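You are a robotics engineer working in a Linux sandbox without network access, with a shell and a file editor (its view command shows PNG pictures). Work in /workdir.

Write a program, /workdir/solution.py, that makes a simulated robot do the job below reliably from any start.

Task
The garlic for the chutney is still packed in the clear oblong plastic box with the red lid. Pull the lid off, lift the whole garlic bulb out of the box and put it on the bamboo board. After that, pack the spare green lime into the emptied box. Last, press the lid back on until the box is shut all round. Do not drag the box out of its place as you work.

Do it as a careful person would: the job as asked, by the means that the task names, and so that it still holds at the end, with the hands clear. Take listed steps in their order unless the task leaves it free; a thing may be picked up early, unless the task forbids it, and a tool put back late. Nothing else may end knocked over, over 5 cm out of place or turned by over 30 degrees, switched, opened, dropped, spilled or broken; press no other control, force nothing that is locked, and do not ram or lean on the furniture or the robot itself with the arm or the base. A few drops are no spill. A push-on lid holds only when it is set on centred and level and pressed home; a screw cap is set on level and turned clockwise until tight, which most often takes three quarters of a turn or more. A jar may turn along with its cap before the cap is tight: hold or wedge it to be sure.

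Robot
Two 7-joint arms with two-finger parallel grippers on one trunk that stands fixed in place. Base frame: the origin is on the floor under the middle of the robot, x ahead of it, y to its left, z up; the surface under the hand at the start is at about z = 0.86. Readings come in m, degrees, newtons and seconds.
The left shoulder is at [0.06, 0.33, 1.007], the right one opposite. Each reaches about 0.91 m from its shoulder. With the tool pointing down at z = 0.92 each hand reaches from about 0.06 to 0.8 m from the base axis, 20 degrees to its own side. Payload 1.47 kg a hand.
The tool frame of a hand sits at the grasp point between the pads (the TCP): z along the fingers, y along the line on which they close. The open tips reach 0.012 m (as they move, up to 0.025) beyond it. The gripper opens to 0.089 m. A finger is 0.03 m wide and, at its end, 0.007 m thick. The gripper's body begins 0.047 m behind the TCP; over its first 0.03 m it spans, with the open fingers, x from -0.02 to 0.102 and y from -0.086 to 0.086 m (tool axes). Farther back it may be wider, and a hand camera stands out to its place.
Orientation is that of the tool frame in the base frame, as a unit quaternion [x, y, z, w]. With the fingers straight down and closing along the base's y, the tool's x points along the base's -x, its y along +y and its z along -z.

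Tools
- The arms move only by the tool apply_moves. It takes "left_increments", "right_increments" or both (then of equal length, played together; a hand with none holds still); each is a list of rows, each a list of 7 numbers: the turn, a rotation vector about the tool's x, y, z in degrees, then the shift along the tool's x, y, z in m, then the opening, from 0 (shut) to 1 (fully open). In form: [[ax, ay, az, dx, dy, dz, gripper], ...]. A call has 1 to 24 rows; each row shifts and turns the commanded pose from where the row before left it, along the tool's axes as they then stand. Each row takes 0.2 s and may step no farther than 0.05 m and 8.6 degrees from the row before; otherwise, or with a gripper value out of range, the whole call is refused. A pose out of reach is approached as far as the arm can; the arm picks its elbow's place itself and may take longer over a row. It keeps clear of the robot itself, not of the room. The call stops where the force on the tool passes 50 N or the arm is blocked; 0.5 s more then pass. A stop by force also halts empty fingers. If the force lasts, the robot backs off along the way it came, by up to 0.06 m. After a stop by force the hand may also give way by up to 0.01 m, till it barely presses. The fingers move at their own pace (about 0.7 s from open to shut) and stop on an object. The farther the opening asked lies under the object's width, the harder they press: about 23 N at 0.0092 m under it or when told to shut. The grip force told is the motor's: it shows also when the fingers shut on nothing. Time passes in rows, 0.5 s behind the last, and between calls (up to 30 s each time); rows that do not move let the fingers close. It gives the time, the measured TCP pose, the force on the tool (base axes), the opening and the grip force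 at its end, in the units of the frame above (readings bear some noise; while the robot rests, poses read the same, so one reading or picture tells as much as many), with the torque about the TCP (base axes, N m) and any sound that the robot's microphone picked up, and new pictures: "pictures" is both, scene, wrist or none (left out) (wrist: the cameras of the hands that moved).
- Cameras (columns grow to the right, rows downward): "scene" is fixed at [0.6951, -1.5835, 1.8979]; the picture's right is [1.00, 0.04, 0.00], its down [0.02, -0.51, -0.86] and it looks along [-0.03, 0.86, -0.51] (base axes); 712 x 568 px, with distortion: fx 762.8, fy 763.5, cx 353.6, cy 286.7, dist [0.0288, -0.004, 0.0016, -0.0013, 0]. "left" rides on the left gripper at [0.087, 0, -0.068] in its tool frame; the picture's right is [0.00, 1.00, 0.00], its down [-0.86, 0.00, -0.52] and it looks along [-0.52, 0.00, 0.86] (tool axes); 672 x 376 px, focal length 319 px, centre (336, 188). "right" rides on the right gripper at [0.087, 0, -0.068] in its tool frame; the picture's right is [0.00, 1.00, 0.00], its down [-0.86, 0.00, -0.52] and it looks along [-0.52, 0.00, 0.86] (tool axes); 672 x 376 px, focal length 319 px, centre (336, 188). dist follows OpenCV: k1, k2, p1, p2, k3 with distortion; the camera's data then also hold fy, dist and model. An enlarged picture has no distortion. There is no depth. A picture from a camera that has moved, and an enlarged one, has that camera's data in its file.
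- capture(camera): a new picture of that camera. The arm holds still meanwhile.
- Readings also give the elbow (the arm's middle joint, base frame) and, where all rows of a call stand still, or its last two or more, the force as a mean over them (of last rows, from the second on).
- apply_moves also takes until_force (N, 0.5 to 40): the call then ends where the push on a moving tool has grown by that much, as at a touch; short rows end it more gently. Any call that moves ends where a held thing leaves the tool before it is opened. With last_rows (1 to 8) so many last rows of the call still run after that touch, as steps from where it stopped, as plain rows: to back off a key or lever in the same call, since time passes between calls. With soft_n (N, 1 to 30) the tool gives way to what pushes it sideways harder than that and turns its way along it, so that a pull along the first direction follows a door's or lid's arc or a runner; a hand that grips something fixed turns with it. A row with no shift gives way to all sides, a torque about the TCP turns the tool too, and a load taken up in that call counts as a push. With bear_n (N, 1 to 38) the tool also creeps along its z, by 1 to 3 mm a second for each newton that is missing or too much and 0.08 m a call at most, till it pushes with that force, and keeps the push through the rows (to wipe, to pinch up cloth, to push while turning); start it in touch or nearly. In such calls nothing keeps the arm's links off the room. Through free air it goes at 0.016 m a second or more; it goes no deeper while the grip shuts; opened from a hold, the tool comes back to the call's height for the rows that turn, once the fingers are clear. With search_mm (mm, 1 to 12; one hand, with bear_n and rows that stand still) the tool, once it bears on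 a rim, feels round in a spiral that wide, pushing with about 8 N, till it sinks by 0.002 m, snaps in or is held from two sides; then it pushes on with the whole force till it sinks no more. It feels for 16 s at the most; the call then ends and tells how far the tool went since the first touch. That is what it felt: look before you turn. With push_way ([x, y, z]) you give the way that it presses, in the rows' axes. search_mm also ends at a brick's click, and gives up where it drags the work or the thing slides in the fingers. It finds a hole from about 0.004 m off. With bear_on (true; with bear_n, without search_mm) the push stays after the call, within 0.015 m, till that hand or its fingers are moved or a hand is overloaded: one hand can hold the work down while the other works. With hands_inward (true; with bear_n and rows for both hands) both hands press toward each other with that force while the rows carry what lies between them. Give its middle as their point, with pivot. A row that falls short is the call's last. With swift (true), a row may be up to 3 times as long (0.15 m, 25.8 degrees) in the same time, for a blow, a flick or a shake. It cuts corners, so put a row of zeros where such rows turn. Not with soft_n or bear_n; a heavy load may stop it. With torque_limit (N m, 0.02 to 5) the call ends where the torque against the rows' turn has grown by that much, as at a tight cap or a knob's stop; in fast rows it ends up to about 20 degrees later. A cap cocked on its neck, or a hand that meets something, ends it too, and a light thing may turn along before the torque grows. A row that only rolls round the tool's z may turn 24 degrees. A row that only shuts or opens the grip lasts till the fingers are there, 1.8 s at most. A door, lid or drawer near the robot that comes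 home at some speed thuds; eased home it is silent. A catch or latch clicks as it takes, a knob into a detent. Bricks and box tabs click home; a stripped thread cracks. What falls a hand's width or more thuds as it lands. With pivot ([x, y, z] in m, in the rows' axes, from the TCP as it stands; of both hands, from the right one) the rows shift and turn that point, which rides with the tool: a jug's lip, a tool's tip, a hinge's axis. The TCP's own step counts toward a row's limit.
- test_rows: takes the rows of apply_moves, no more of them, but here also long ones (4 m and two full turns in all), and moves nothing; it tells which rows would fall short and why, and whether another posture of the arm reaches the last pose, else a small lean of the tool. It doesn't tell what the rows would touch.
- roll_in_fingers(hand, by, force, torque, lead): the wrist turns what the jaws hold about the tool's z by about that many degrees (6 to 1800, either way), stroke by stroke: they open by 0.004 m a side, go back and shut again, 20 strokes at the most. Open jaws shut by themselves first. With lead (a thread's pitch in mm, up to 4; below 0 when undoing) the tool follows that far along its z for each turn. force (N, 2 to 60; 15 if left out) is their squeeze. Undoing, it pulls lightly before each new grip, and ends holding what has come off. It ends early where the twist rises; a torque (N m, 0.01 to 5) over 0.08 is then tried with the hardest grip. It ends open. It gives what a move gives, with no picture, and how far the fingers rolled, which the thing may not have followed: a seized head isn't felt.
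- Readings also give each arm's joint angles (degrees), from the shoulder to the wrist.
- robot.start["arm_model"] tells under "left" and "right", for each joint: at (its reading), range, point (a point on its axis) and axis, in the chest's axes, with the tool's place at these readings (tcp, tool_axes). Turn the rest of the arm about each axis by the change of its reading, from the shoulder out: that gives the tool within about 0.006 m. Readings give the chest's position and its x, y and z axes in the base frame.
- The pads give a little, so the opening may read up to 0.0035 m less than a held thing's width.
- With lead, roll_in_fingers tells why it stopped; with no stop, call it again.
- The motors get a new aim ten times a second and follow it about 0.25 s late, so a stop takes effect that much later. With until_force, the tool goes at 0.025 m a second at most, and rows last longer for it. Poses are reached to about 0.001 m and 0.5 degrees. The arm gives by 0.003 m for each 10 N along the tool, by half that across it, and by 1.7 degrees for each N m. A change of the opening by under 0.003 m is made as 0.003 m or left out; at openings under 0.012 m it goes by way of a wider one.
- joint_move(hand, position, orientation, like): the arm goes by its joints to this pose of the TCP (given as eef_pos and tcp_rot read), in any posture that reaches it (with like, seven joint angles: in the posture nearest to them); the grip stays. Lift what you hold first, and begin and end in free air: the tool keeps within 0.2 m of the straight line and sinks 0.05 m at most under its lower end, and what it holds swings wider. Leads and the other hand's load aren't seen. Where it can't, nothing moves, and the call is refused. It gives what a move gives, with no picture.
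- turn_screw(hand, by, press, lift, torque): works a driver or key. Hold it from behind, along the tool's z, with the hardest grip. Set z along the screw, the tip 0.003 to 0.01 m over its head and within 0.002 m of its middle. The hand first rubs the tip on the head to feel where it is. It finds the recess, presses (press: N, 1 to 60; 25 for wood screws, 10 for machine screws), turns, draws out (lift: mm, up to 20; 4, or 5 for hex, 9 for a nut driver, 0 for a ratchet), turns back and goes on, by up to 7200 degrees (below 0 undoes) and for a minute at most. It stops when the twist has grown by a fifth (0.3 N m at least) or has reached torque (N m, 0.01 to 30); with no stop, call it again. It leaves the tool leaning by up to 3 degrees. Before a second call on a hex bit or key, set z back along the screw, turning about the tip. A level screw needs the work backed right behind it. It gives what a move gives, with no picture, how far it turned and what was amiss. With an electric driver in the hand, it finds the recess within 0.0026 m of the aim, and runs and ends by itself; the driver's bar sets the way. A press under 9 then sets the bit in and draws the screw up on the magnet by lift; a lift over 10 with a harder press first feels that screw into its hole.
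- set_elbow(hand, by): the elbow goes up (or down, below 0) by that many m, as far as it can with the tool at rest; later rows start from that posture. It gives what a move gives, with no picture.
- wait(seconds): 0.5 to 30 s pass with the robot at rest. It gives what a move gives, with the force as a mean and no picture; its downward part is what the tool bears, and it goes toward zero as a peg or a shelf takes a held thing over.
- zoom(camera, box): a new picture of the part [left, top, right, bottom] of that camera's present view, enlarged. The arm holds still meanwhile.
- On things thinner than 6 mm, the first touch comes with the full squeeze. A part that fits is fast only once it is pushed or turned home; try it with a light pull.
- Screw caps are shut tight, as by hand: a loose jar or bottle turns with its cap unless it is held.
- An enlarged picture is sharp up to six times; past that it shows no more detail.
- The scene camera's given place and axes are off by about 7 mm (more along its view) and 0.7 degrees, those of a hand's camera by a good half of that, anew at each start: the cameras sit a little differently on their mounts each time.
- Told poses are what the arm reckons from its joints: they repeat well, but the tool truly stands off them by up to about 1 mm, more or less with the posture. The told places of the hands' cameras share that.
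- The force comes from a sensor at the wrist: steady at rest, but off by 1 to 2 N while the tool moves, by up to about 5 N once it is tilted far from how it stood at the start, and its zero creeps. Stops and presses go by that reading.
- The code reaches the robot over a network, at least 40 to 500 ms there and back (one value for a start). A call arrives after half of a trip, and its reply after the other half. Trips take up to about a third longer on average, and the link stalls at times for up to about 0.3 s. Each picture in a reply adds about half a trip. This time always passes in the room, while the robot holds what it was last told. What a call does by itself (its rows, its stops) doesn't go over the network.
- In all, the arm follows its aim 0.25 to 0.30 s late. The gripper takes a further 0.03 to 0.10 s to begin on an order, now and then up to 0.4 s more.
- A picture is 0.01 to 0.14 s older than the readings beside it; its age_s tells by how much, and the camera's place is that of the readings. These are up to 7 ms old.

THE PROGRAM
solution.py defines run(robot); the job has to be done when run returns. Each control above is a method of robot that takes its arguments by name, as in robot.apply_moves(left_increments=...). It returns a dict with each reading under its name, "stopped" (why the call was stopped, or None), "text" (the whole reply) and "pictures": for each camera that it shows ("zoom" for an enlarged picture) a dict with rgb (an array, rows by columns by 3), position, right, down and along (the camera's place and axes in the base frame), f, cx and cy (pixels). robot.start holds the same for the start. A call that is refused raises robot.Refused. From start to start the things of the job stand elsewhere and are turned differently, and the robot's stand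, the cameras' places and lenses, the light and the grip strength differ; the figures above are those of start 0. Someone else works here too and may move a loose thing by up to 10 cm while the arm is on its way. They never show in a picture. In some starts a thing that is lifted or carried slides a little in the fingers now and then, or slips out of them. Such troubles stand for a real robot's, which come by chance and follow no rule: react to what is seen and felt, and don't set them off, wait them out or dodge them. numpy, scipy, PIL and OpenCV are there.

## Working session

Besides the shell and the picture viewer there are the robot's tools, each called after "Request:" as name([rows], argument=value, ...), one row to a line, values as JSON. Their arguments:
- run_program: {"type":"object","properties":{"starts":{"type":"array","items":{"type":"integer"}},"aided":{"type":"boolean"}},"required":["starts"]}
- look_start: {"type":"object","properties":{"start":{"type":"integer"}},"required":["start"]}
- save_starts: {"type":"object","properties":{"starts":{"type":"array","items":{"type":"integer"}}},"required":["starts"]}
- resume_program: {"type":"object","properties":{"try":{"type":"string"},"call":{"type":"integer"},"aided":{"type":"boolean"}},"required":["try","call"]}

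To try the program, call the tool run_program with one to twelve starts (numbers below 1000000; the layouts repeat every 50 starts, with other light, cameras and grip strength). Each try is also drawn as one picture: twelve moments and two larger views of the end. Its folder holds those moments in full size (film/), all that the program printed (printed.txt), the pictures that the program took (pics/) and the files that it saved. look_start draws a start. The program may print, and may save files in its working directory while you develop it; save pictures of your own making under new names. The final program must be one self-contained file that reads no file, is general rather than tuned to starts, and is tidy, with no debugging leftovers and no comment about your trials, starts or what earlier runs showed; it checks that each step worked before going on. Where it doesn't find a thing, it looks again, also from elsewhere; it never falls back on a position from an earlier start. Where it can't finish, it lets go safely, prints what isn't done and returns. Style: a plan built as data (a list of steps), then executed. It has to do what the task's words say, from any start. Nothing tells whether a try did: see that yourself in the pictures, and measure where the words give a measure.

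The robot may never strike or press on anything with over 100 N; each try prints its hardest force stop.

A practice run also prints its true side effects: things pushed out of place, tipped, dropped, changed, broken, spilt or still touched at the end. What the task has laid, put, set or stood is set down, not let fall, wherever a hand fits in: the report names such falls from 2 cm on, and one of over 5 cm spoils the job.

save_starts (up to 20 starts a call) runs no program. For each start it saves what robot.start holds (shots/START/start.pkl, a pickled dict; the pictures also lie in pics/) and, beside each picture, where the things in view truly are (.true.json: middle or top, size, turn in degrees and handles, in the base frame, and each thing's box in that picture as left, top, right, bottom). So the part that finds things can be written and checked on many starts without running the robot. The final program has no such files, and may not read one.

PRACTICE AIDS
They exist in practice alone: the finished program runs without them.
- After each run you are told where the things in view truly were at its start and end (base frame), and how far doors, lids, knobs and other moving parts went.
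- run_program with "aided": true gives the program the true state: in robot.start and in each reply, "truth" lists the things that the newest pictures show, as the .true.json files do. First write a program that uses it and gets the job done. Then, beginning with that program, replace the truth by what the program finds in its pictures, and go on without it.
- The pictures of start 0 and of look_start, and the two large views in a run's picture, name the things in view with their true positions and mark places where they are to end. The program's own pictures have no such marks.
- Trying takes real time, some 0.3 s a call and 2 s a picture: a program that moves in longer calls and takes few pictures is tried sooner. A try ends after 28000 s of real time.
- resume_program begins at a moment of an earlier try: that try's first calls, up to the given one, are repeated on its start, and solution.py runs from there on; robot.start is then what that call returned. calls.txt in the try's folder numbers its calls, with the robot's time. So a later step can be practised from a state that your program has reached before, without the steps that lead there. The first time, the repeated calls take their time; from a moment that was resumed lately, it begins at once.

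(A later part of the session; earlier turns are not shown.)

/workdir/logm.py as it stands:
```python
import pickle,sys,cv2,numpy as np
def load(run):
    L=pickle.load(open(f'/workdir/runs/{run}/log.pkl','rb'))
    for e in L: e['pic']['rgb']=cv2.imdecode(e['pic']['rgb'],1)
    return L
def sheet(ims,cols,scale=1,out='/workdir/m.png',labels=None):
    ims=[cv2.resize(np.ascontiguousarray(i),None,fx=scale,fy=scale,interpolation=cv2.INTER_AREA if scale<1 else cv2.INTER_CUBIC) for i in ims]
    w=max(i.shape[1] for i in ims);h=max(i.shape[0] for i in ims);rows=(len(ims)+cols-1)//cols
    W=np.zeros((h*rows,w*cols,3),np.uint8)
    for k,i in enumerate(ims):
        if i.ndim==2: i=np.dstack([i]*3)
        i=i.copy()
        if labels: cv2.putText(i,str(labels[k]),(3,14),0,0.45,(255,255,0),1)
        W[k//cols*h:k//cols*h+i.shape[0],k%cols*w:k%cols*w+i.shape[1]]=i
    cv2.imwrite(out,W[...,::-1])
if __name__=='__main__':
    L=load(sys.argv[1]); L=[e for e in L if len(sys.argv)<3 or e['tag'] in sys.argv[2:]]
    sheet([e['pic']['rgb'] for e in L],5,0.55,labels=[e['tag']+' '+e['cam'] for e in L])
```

Request:
run_program(starts=[30,31,32,33,34,35,36,37,38,39])

```text
start 30: the program ran to its end; ended at 227 s after 130 calls; force stops 0; side effects: none; picture: runs/027_start30/film.png
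truly, at the start (base frame, m): food box middle [0.53, 0.03, 0.89], turned 0.0 degrees; garlic bulb middle [0.529, 0.029, 0.89], turned -90.0 degrees; bamboo board middle [0.813, -0.115, 0.869], turned -94.0 degrees; lime middle [0.593, 0.175, 0.884]; food box top [0.53, 0.03, 0.864], turned 0.0 degrees; lid middle [0.53, 0.03, 0.919], turned 0.0 degrees; garlic clove middle [0.682, 0.242, 0.87], turned -142.0 degrees; garlic clove middle [0.688, 0.279, 0.87], turned 126.0 degrees; garlic clove middle [0.714, 0.223, 0.87], turned -90.0 degrees
truly, at the end (base frame, m): food box middle [0.531, 0.027, 0.89], turned 0.0 degrees; garlic bulb middle [0.723, 0.06, 0.904], turned 155.0 degrees; bamboo board middle [0.813, -0.115, 0.869], turned -94.0 degrees; lime middle [0.529, 0.026, 0.888]; food box top [0.531, 0.027, 0.864], turned 0.0 degrees; garlic clove middle [0.682, 0.242, 0.87], turned -142.0 degrees; garlic clove middle [0.688, 0.279, 0.87], turned 126.0 degrees; small steel plate middle [0.71, 0.255, 0.868], turned -90.0 degrees; garlic clove middle [0.725, 0.28, 0.87], turned 94.0 degrees; small steel bowl middle [0.68, 0.435, 0.88], turned -90.0 degrees; garlic clove middle [0.74, 0.249, 0.87], turned 2.0 degrees; lid middle [0.531, 0.027, 0.919], turned 0.0 degrees; small steel bowl middle [0.77, 0.38, 0.88], turned -90.0 degrees; small steel bowl middle [0.78, 0.48, 0.88], turned -90.0 degrees; turmeric cup middle [0.742, -0.511, 0.882], turned -90.0 degrees; stone mortar middle [0.87, 0.25, 0.896], turned -90.0 degrees
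Done: find the box
Done: pull the lid off
Done: put the garlic on the board
Done: pack the lime into the box
Done: set the lid on the box
Done: press the lid home

start 31: the program ran to its end; ended at 237 s after 130 calls; force stops 0; side effects: none; picture: runs/027_start31/film.png
truly, at the start (base frame, m): food box middle [0.43, -0.02, 0.89], turned 0.0 degrees; garlic bulb middle [0.429, -0.021, 0.89], turned -90.0 degrees; bamboo board middle [0.713, -0.165, 0.869], turned -94.0 degrees; lime middle [0.314, 0.201, 0.884]; food box top [0.43, -0.02, 0.864], turned 0.0 degrees; lid middle [0.43, -0.02, 0.919], turned 0.0 degrees; garlic clove middle [0.582, 0.192, 0.87], turned -142.0 degrees; garlic clove middle [0.588, 0.229, 0.87], turned 126.0 degrees; garlic clove middle [0.614, 0.173, 0.87], turned -90.0 degrees; small steel plate middle [0.61, 0.205, 0.868], turned -90.0 degrees; garlic clove middle [0.625, 0.231, 0.87], turned 94.0 degrees; garlic clove middle [0.64, 0.199, 0.87], turned 2.0 degrees; small steel bowl middle [0.58, 0.385, 0.88], turned -90.0 degrees; tempering pan middle [0.662, -0.219, 0.917], turned -90.0 degrees; small steel bowl middle [0.67, 0.33, 0.88], turned -90.0 degrees; steel spoon middle [0.727, -0.25, 0.93], turned -84.0 degrees
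truly, at the end (base frame, m): food box middle [0.43, -0.023, 0.89], turned -1.0 degrees; garlic bulb middle [0.622, 0.012, 0.904], turned 151.0 degrees; bamboo board middle [0.713, -0.165, 0.869], turned -94.0 degrees; lime middle [0.43, -0.023, 0.888]; food box top [0.43, -0.023, 0.864], turned -1.0 degrees; garlic clove middle [0.588, 0.229, 0.87], turned 126.0 degrees; small steel bowl middle [0.58, 0.385, 0.88], turned -90.0 degrees; garlic clove middle [0.582, 0.192, 0.87], turned -142.0 degrees; garlic clove middle [0.625, 0.231, 0.87], turned 94.0 degrees; small steel plate middle [0.61, 0.205, 0.868], turned -90.0 degrees; small steel bowl middle [0.67, 0.33, 0.88], turned -90.0 degrees; garlic clove middle [0.64, 0.199, 0.87], turned 2.0 degrees; garlic clove middle [0.614, 0.173, 0.87], turned -90.0 degrees; small steel bowl middle [0.68, 0.43, 0.88], turned -90.0 degrees; stone mortar middle [0.77, 0.2, 0.896], turned -90.0 degrees; tempering pan middle [0.662, -0.219, 0.917], turned -90.0 degrees
Done: find the box
Done: pull the lid off
Done: put the garlic on the board
Done: pack the lime into the box
Done: set the lid on the box
Done: press the lid home

start 32: the program ran to its end; ended at 237 s after 130 calls; force stops 0; side effects: none; picture: runs/027_start32/film.png
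truly, at the start (base frame, m): food box middle [0.43, -0.02, 0.89], turned 0.0 degrees; garlic bulb middle [0.429, -0.021, 0.89], turned -90.0 degrees; bamboo board middle [0.713, -0.165, 0.869], turned -94.0 degrees; lime middle [0.476, 0.266, 0.884]; food box top [0.43, -0.02, 0.864], turned 0.0 degrees; lid middle [0.43, -0.02, 0.919], turned 0.0 degrees; garlic clove middle [0.582, 0.192, 0.87], turned -142.0 degrees; garlic clove middle [0.588, 0.229, 0.87], turned 126.0 degrees; garlic clove middle [0.614, 0.173, 0.87], turned -90.0 degrees; small steel plate middle [0.61, 0.205, 0.868], turned -90.0 degrees; tempering pan middle [0.662, -0.219, 0.917], turned -90.0 degrees; garlic clove middle [0.625, 0.231, 0.87], turned 94.0 degrees; garlic clove middle [0.64, 0.199, 0.87], turned 2.0 degrees
truly, at the end (base frame, m): food box middle [0.431, -0.023, 0.89], turned -1.0 degrees; garlic bulb middle [0.625, 0.011, 0.904], turned 152.0 degrees; bamboo board middle [0.713, -0.165, 0.869], turned -94.0 degrees; lime middle [0.447, -0.022, 0.887]; food box top [0.431, -0.023, 0.864], turned -1.0 degrees; garlic clove middle [0.588, 0.229, 0.87], turned 126.0 degrees; small steel bowl middle [0.58, 0.385, 0.88], turned -90.0 degrees; garlic clove middle [0.582, 0.192, 0.87], turned -142.0 degrees; garlic clove middle [0.625, 0.231, 0.87], turned 94.0 degrees; small steel plate middle [0.61, 0.205, 0.868], turned -90.0 degrees; small steel bowl middle [0.67, 0.33, 0.88], turned -90.0 degrees; garlic clove middle [0.64, 0.199, 0.87], turned 2.0 degrees; garlic clove middle [0.614, 0.173, 0.87], turned -90.0 degrees; small steel bowl middle [0.68, 0.43, 0.88], turned -90.0 degrees; stone mortar middle [0.77, 0.2, 0.896], turned -90.0 degrees; tempering pan middle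 [0.662, -0.219, 0.917], turned -90.0 degrees
Done: find the box
Done: pull the lid off
Done: put the garlic on the board
Done: pack the lime into the box
Done: set the lid on the box
Done: press the lid home

start 33: the program ran to its end; ended at 229 s after 130 calls; force stops 0; side effects: none; picture: runs/027_start33/film.png
truly, at the start (base frame, m): food box middle [0.48, -0.02, 0.89], turned 0.0 degrees; garlic bulb middle [0.479, -0.021, 0.89], turned -90.0 degrees; bamboo board middle [0.763, -0.165, 0.869], turned -94.0 degrees; lime middle [0.52, 0.413, 0.884]; food box top [0.48, -0.02, 0.864], turned 0.0 degrees; lid middle [0.48, -0.02, 0.919], turned 0.0 degrees; garlic clove middle [0.632, 0.192, 0.87], turned -142.0 degrees; garlic clove middle [0.638, 0.229, 0.87], turned 126.0 degrees; garlic clove middle [0.664, 0.173, 0.87], turned -90.0 degrees; small steel plate middle [0.66, 0.205, 0.868], turned -90.0 degrees
truly, at the end (base frame, m): food box middle [0.479, -0.024, 0.89], turned -1.0 degrees; garlic bulb middle [0.674, 0.014, 0.904], turned 152.0 degrees; bamboo board middle [0.763, -0.165, 0.869], turned -94.0 degrees; lime middle [0.465, -0.03, 0.887]; food box top [0.479, -0.024, 0.864], turned -1.0 degrees; garlic clove middle [0.638, 0.229, 0.87], turned 126.0 degrees; small steel bowl middle [0.63, 0.385, 0.88], turned -90.0 degrees; garlic clove middle [0.632, 0.192, 0.87], turned -142.0 degrees; garlic clove middle [0.675, 0.231, 0.87], turned 94.0 degrees; small steel plate middle [0.66, 0.205, 0.868], turned -90.0 degrees; garlic clove middle [0.664, 0.173, 0.87], turned -90.0 degrees; garlic clove middle [0.69, 0.199, 0.87], turned 2.0 degrees; small steel bowl middle [0.72, 0.33, 0.88], turned -90.0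 degrees; small steel bowl middle [0.73, 0.43, 0.88], turned -90.0 degrees; lid middle [0.479, -0.024, 0.919], turned -1.0 degrees; stone mortar middle [0.82, 0.2, 0.896], turned -90.0 degrees
Done: find the box
Done: pull the lid off
Done: put the garlic on the board
Done: pack the lime into the box
Done: set the lid on the box
Done: press the lid home

start 34: the program ran to its end; ended at 262 s after 130 calls; force stops 0; side effects: none; picture: runs/027_start34/film.png
truly, at the start (base frame, m): food box middle [0.53, -0.02, 0.89], turned 0.0 degrees; garlic bulb middle [0.529, -0.021, 0.89], turned -90.0 degrees; bamboo board middle [0.813, -0.165, 0.869], turned -94.0 degrees; lime middle [0.457, 0.287, 0.884]; food box top [0.53, -0.02, 0.864], turned 0.0 degrees; lid middle [0.53, -0.02, 0.919], turned 0.0 degrees; garlic clove middle [0.682, 0.192, 0.87], turned -142.0 degrees; garlic clove middle [0.688, 0.229, 0.87], turned 126.0 degrees
truly, at the end (base frame, m): food box middle [0.531, -0.023, 0.89], turned -1.0 degrees; garlic bulb middle [0.727, 0.005, 0.904], turned 155.0 degrees; bamboo board middle [0.813, -0.165, 0.869], turned -94.0 degrees; lime middle [0.527, -0.033, 0.888]; food box top [0.531, -0.023, 0.864], turned -1.0 degrees; small steel bowl middle [0.68, 0.385, 0.88], turned -90.0 degrees; garlic clove middle [0.688, 0.229, 0.87], turned 126.0 degrees; garlic clove middle [0.682, 0.192, 0.87], turned -142.0 degrees; garlic clove middle [0.725, 0.23, 0.87], turned 94.0 degrees; small steel plate middle [0.71, 0.205, 0.868], turned -90.0 degrees; garlic clove middle [0.714, 0.173, 0.87], turned -90.0 degrees; garlic clove middle [0.74, 0.199, 0.87], turned 2.0 degrees; small steel bowl middle [0.77, 0.33, 0.88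], turned -90.0 degrees; lid middle [0.531, -0.023, 0.919], turned -1.0 degrees; small steel bowl middle [0.78, 0.43, 0.88], turned -90.0 degrees; stone mortar middle [0.87, 0.2, 0.896], turned -90.0 degrees
Done: find the box
Done: pull the lid off
Done: put the garlic on the board
Done: pack the lime into the box
Done: set the lid on the box
Done: press the lid home

start 35: the program ran to its end; ended at 228 s after 130 calls; force stops 0; side effects: none; picture: runs/027_start35/film.png
truly, at the start (base frame, m): food box middle [0.53, -0.02, 0.89], turned 0.0 degrees; garlic bulb middle [0.529, -0.021, 0.89], turned -90.0 degrees; bamboo board middle [0.813, -0.165, 0.869], turned -94.0 degrees; lime middle [0.374, 0.322, 0.884]; food box top [0.53, -0.02, 0.864], turned 0.0 degrees; lid middle [0.53, -0.02, 0.919], turned 0.0 degrees
truly, at the end (base frame, m): food box middle [0.531, -0.023, 0.89], turned -1.0 degrees; garlic bulb middle [0.722, 0.008, 0.904], turned 143.0 degrees; bamboo board middle [0.813, -0.165, 0.869], turned -94.0 degrees; lime middle [0.517, -0.022, 0.887]; food box top [0.531, -0.023, 0.864], turned -1.0 degrees; small steel bowl middle [0.68, 0.385, 0.88], turned -90.0 degrees; garlic clove middle [0.688, 0.229, 0.87], turned 126.0 degrees; garlic clove middle [0.682, 0.192, 0.87], turned -142.0 degrees; garlic clove middle [0.725, 0.23, 0.87], turned 94.0 degrees; small steel plate middle [0.71, 0.205, 0.868], turned -90.0 degrees; garlic clove middle [0.74, 0.199, 0.87], turned 2.0 degrees; small steel bowl middle [0.77, 0.33, 0.88], turned -90.0 degrees; lid middle [0.531, -0.023, 0.919], turned -1.0 degrees; small steel bowl middle [0.78, 0.43, 0.88], turned -90.0 degrees; stone mortar middle [0.87, 0.2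, 0.896], turned -90.0 degrees; top left counter drawer middle [0.703, 0.189, 0.741], slid to 0.0 (shut 0.0, open 0.705)
truly, parts that move: top left counter drawer slides from 0 (shut) to 705 (open) mm: 0 at the start, 0 to 0 on the way, 0 at the end; second left counter drawer slides from 0 (shut) to 705 (open) mm: 0 at the start, 0 to 0 on the way, 0 at the end
Done: find the box
Done: pull the lid off
Done: put the garlic on the board
Done: pack the lime into the box
Done: set the lid on the box
Done: press the lid home

start 36: the program ran to its end; ended at 288 s after 136 calls; force stops 0; side effects: none; picture: runs/027_start36/film.png
truly, at the start (base frame, m): food box middle [0.48, -0.02, 0.89], turned 0.0 degrees; garlic bulb middle [0.479, -0.021, 0.89], turned -90.0 degrees; bamboo board middle [0.763, -0.165, 0.869], turned -94.0 degrees; lime middle [0.494, 0.174, 0.884]; food box top [0.48, -0.02, 0.864], turned 0.0 degrees; lid middle [0.48, -0.02, 0.919], turned 0.0 degrees; garlic clove middle [0.632, 0.192, 0.87], turned -142.0 degrees; garlic clove middle [0.638, 0.229, 0.87], turned 126.0 degrees; garlic clove middle [0.664, 0.173, 0.87], turned -90.0 degrees; small steel plate middle [0.66, 0.205, 0.868], turned -90.0 degrees; garlic clove middle [0.675, 0.231, 0.87], turned 94.0 degrees
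truly, at the end (base frame, m): food box middle [0.481, -0.024, 0.89], turned 0.0 degrees; garlic bulb middle [0.674, 0.01, 0.904], turned 151.0 degrees; bamboo board middle [0.763, -0.165, 0.869], turned -94.0 degrees; lime middle [0.482, -0.024, 0.888]; food box top [0.481, -0.024, 0.864], turned 0.0 degrees; garlic clove middle [0.638, 0.229, 0.87], turned 126.0 degrees; small steel bowl middle [0.63, 0.385, 0.88], turned -90.0 degrees; garlic clove middle [0.632, 0.192, 0.87], turned -142.0 degrees; garlic clove middle [0.675, 0.231, 0.87], turned 94.0 degrees; small steel plate middle [0.66, 0.205, 0.868], turned -90.0 degrees; garlic clove middle [0.664, 0.173, 0.87], turned -90.0 degrees; garlic clove middle [0.69, 0.199, 0.87], turned 2.0 degrees; small steel bowl middle [0.72, 0.33, 0.88], turned -90.0 degrees; small steel bowl middle [0.73, 0.43, 0.88], turned -90.0 degrees; lid middle [0.481, -0.024, 0.919], turned -1.0 degrees; stone mortar middle [0.82, 0.2, 0.896], turned -90.0 degrees
truly, parts that move: top left counter drawer slides from 0 (shut) to 705 (open) mm: 0 at the start, 0 to 0 on the way, 0 at the end; second left counter drawer slides from 0 (shut) to 705 (open) mm: 0 at the start, 0 to 0 on the way, 0 at the end
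Done: find the box
Done: pull the lid off
Done: put the garlic on the board
Done: pack the lime into the box
Done: set the lid on the box
Done: press the lid home

start 37: the program ran to its end; ended at 229 s after 130 calls; force stops 0; side effects: none; picture: runs/027_start37/film.png
truly, at the start (base frame, m): food box middle [0.58, 0.03, 0.89], turned 0.0 degrees; garlic bulb middle [0.579, 0.029, 0.89], turned -90.0 degrees; bamboo board middle [0.863, -0.115, 0.869], turned -94.0 degrees; lime middle [0.459, 0.407, 0.884]; food box top [0.58, 0.03, 0.864], turned 0.0 degrees; lid middle [0.58, 0.03, 0.919], turned 0.0 degrees
truly, at the end (base frame, m): food box middle [0.58, 0.028, 0.89], turned -1.0 degrees; garlic bulb middle [0.781, 0.057, 0.904], turned 160.0 degrees; bamboo board middle [0.863, -0.115, 0.869], turned -94.0 degrees; lime middle [0.589, 0.022, 0.887]; food box top [0.58, 0.028, 0.864], turned -1.0 degrees; garlic clove middle [0.732, 0.242, 0.87], turned -142.0 degrees; garlic clove middle [0.738, 0.278, 0.87], turned 126.0 degrees; lid middle [0.58, 0.028, 0.919], turned -1.0 degrees; small steel plate middle [0.76, 0.255, 0.868], turned -90.0 degrees; small steel bowl middle [0.73, 0.435, 0.88], turned -90.0 degrees; garlic clove middle [0.775, 0.28, 0.87], turned 94.0 degrees; small steel bowl middle [0.82, 0.38, 0.88], turned -90.0 degrees; small steel bowl middle [0.83, 0.48, 0.88], turned -90.0 degrees; rock salt cup middle [0.753, -0.565, 0.882], turned -90.0 degrees; top left counter drawer middle [0.753, 0.239, 0.741], slid to 0.0 (shut 0.0, open 0.705); turmeric cup middle [0.792, -0.511, 0.882], turned -90.0 degrees
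truly, parts that move: top left counter drawer slides from 0 (shut) to 705 (open) mm: 0 at the start, 0 to 0 on the way, 0 at the end
Done: find the box
Done: pull the lid off
Done: put the garlic on the board
Done: pack the lime into the box
Done: set the lid on the box
Done: press the lid home

start 38: the program ran to its end; ended at 257 s after 130 calls; force stops 0; side effects: none; picture: runs/027_start38/film.png
truly, at the start (base frame, m): food box middle [0.48, -0.02, 0.89], turned 0.0 degrees; garlic bulb middle [0.479, -0.021, 0.89], turned -90.0 degrees; bamboo board middle [0.763, -0.165, 0.869], turned -94.0 degrees; lime middle [0.427, 0.33, 0.884]; food box top [0.48, -0.02, 0.864], turned 0.0 degrees; lid middle [0.48, -0.02, 0.919], turned 0.0 degrees; garlic clove middle [0.632, 0.192, 0.87], turned -142.0 degrees; garlic clove middle [0.638, 0.229, 0.87], turned 126.0 degrees; garlic clove middle [0.664, 0.173, 0.87], turned -90.0 degrees; small steel plate middle [0.66, 0.205, 0.868], turned -90.0 degrees
truly, at the end (base frame, m): food box middle [0.482, -0.025, 0.89], turned -1.0 degrees; garlic bulb middle [0.675, 0.008, 0.904], turned 152.0 degrees; bamboo board middle [0.763, -0.165, 0.869], turned -94.0 degrees; lime middle [0.485, -0.033, 0.889]; food box top [0.482, -0.025, 0.864], turned -1.0 degrees; garlic clove middle [0.638, 0.229, 0.87], turned 126.0 degrees; small steel bowl middle [0.63, 0.385, 0.88], turned -90.0 degrees; garlic clove middle [0.632, 0.192, 0.87], turned -142.0 degrees; garlic clove middle [0.675, 0.231, 0.87], turned 94.0 degrees; small steel plate middle [0.66, 0.205, 0.868], turned -90.0 degrees; garlic clove middle [0.664, 0.173, 0.87], turned -90.0 degrees; garlic clove middle [0.69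, 0.199, 0.87], turned 2.0 degrees; small steel bowl middle [0.72, 0.33, 0.88], turned -90.0 degrees; small steel bowl middle [0.73, 0.43, 0.88], turned -90.0 degrees; lid middle [0.482, -0.025, 0.919], turned -1.0 degrees; stone mortar middle [0.82, 0.2, 0.896], turned -90.0 degrees
Done: find the box
Done: pull the lid off
Done: put the garlic on the board
Done: pack the lime into the box
Done: set the lid on the box
Done: press the lid home

start 39: the program ran to its end; ended at 258 s after 142 calls; force stops 0; side effects: none; picture: runs/027_start39/film.png
truly, at the start (base frame, m): food box middle [0.53, 0.03, 0.89], turned 0.0 degrees; garlic bulb middle [0.529, 0.029, 0.89], turned -90.0 degrees; bamboo board middle [0.813, -0.115, 0.869], turned -94.0 degrees; lime middle [0.519, 0.151, 0.884]; food box top [0.53, 0.03, 0.864], turned 0.0 degrees; lid middle [0.53, 0.03, 0.919], turned 0.0 degrees
truly, at the end (base frame, m): food box middle [0.528, 0.026, 0.89], turned -1.0 degrees; garlic bulb middle [0.726, 0.059, 0.904], turned 152.0 degrees; bamboo board middle [0.813, -0.115, 0.869], turned -94.0 degrees; lime middle [0.528, 0.026, 0.888]; food box top [0.528, 0.026, 0.864], turned -1.0 degrees; garlic clove middle [0.682, 0.242, 0.87], turned -142.0 degrees; garlic clove middle [0.688, 0.279, 0.87], turned 126.0 degrees; small steel plate middle [0.71, 0.255, 0.868], turned -90.0 degrees; garlic clove middle [0.714, 0.223, 0.87], turned -90.0 degrees; garlic clove middle [0.725, 0.28, 0.87], turned 94.0 degrees; small steel bowl middle [0.68, 0.435, 0.88], turned -90.0 degrees; garlic clove middle [0.74, 0.249, 0.87], turned 2.0 degrees; lid middle [0.528, 0.026, 0.919], turned -1.0 degrees; small steel bowl middle [0.77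, 0.38, 0.88], turned -90.0 degrees; small steel bowl middle [0.78, 0.48, 0.88], turned -90.0 degrees; rock salt cup middle [0.703, -0.565, 0.882], turned -90.0 degrees
Done: find the box
Done: pull the lid off
Done: put the garlic on the board
Done: pack the lime into the box
Done: set the lid on the box
Done: press the lid home
```

```bash
cd /workdir && ls runs/027_start36 runs/027_start36/film; diff <(cut -c1-60 runs/027_start35/calls.txt | awk '{$1="";print}' | sed 's/[0-9.]\+ s//') <(cut -c1-60 runs/027_start36/calls.txt | awk '{$1="";print}'| sed 's/[0-9.]\+ s//') | head -20; sed -n 100,125p runs/027_start36/calls.txt | cut -c1-170; ls runs/027_start36/pics | tail -8
```

```text
runs/027_start36:
calls.txt
film
film.png
pics
printed.txt
solution.py

runs/027_start36/film:
00_0s.png
01_22s.png
02_41s.png
03_63s.png
04_83s.png
05_102s.png
06_123s.png
07_149s.png
08_178s.png
09_214s.png
10_257s.png
11_288s.png
109a110,115
>   capture
>   apply_moves
>   capture
>   apply_moves
>   apply_moves
>   apply_moves
100 221.7 s apply_moves
101 225.0 s apply_moves
102 225.4 s capture
103 228.1 s apply_moves
104 228.5 s capture
105 231.4 s apply_moves
106 231.8 s capture
107 233.5 s apply_moves
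108 236.5 s apply_moves
109 239.2 s apply_moves
110 239.7 s capture
111 242.6 s apply_moves
112 243.0 s capture
113 244.6 s apply_moves
114 247.1 s apply_moves
115 249.1 s apply_moves
116 251.1 s apply_moves
117 252.4 s apply_moves
118 254.5 s apply_moves
119 256.6 s apply_moves
120 258.6 s apply_moves
121 260.3 s apply_moves
122 262.1 s apply_moves
123 264.1 s apply_moves
124 264.6 s capture
125 268.0 s apply_moves
156_right.json
156_right.png
159_right.json
159_right.png
164_right.json
164_right.png
166_right.json
166_right.png
```

```bash
cd /workdir && cat > ends.py <<'EOF'
import sys,glob,cv2,numpy as np
from logm import sheet
ims=[];lab=[]
for r in sorted(glob.glob(f'runs/{sys.argv[1]}_*')):
    a=cv2.imread(sorted(glob.glob(r+'/film/*.png'))[-1])[...,::-1]
    red=(a[...,0].astype(int)-a[...,1]>70)&(abs(a[...,1].astype(int)-a[...,2])<25)
    n,l,st,c=cv2.connectedComponentsWithStats(red.astype(np.uint8))
    k=[i for i in range(1,n) if st[i,4]>150 and st[i,2]>1.5*st[i,3]]
    x,y=(c[max(k,key=lambda i:st[i,4])] if k else (a.shape[1]/2,a.shape[0]/2)); x,y=int(x),int(y)
    crop=cv2.getRectSubPix(np.ascontiguousarray(a),(200,110),(x+40,y+10))
    ims.append(cv2.resize(crop,(460,253),interpolation=cv2.INTER_CUBIC)); lab.append(r[9:])
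sheet(ims,3,labels=lab)
EOF
python ends.py 027
```

```text
(no output)
```

View /workdir/m.png

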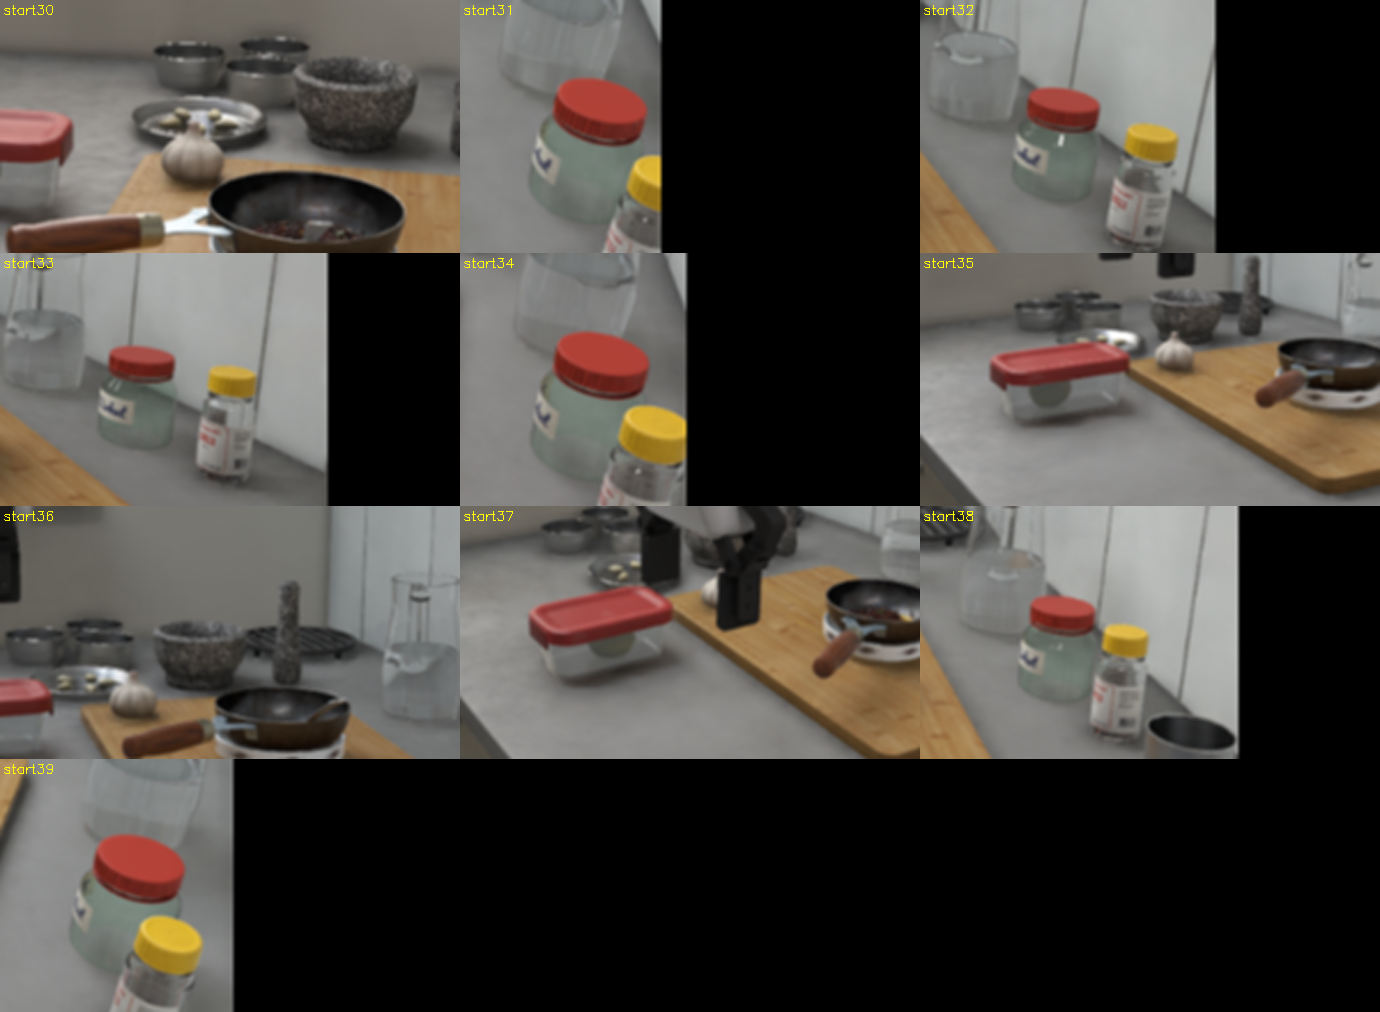

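```bash
cd /workdir && cat > ends.py <<'EOF'
import sys,glob,cv2,numpy as np
from logm import sheet
ims=[];lab=[]
for r in sorted(glob.glob(f'runs/{sys.argv[1]}_*')):
    a=cv2.imread(sorted(glob.glob(r+'/film/*.png'))[-1])[...,::-1]
    R,G,B=a.astype(int).transpose(2,0,1)
    red=(R-2*G+B>0.18*R+20)&(G-B<0.2*(R-B))
    n,l,st,c=cv2.connectedComponentsWithStats(red.astype(np.uint8))
    k=[i for i in range(1,n) if st[i,4]>150]
    x,y=c[min(k,key=lambda i:c[i][0])]
    crop=cv2.getRectSubPix(np.ascontiguousarray(a),(230,125),(int(x)+45,int(y)+5))
    ims.append(cv2.resize(crop,(460,250),interpolation=cv2.INTER_CUBIC)); lab.append(r[9:])
sheet(ims,3,labels=lab,out=f'/workdir/ends_{sys.argv[1]}.png')
EOF
python ends.py 027
```

```text
(no output)
```

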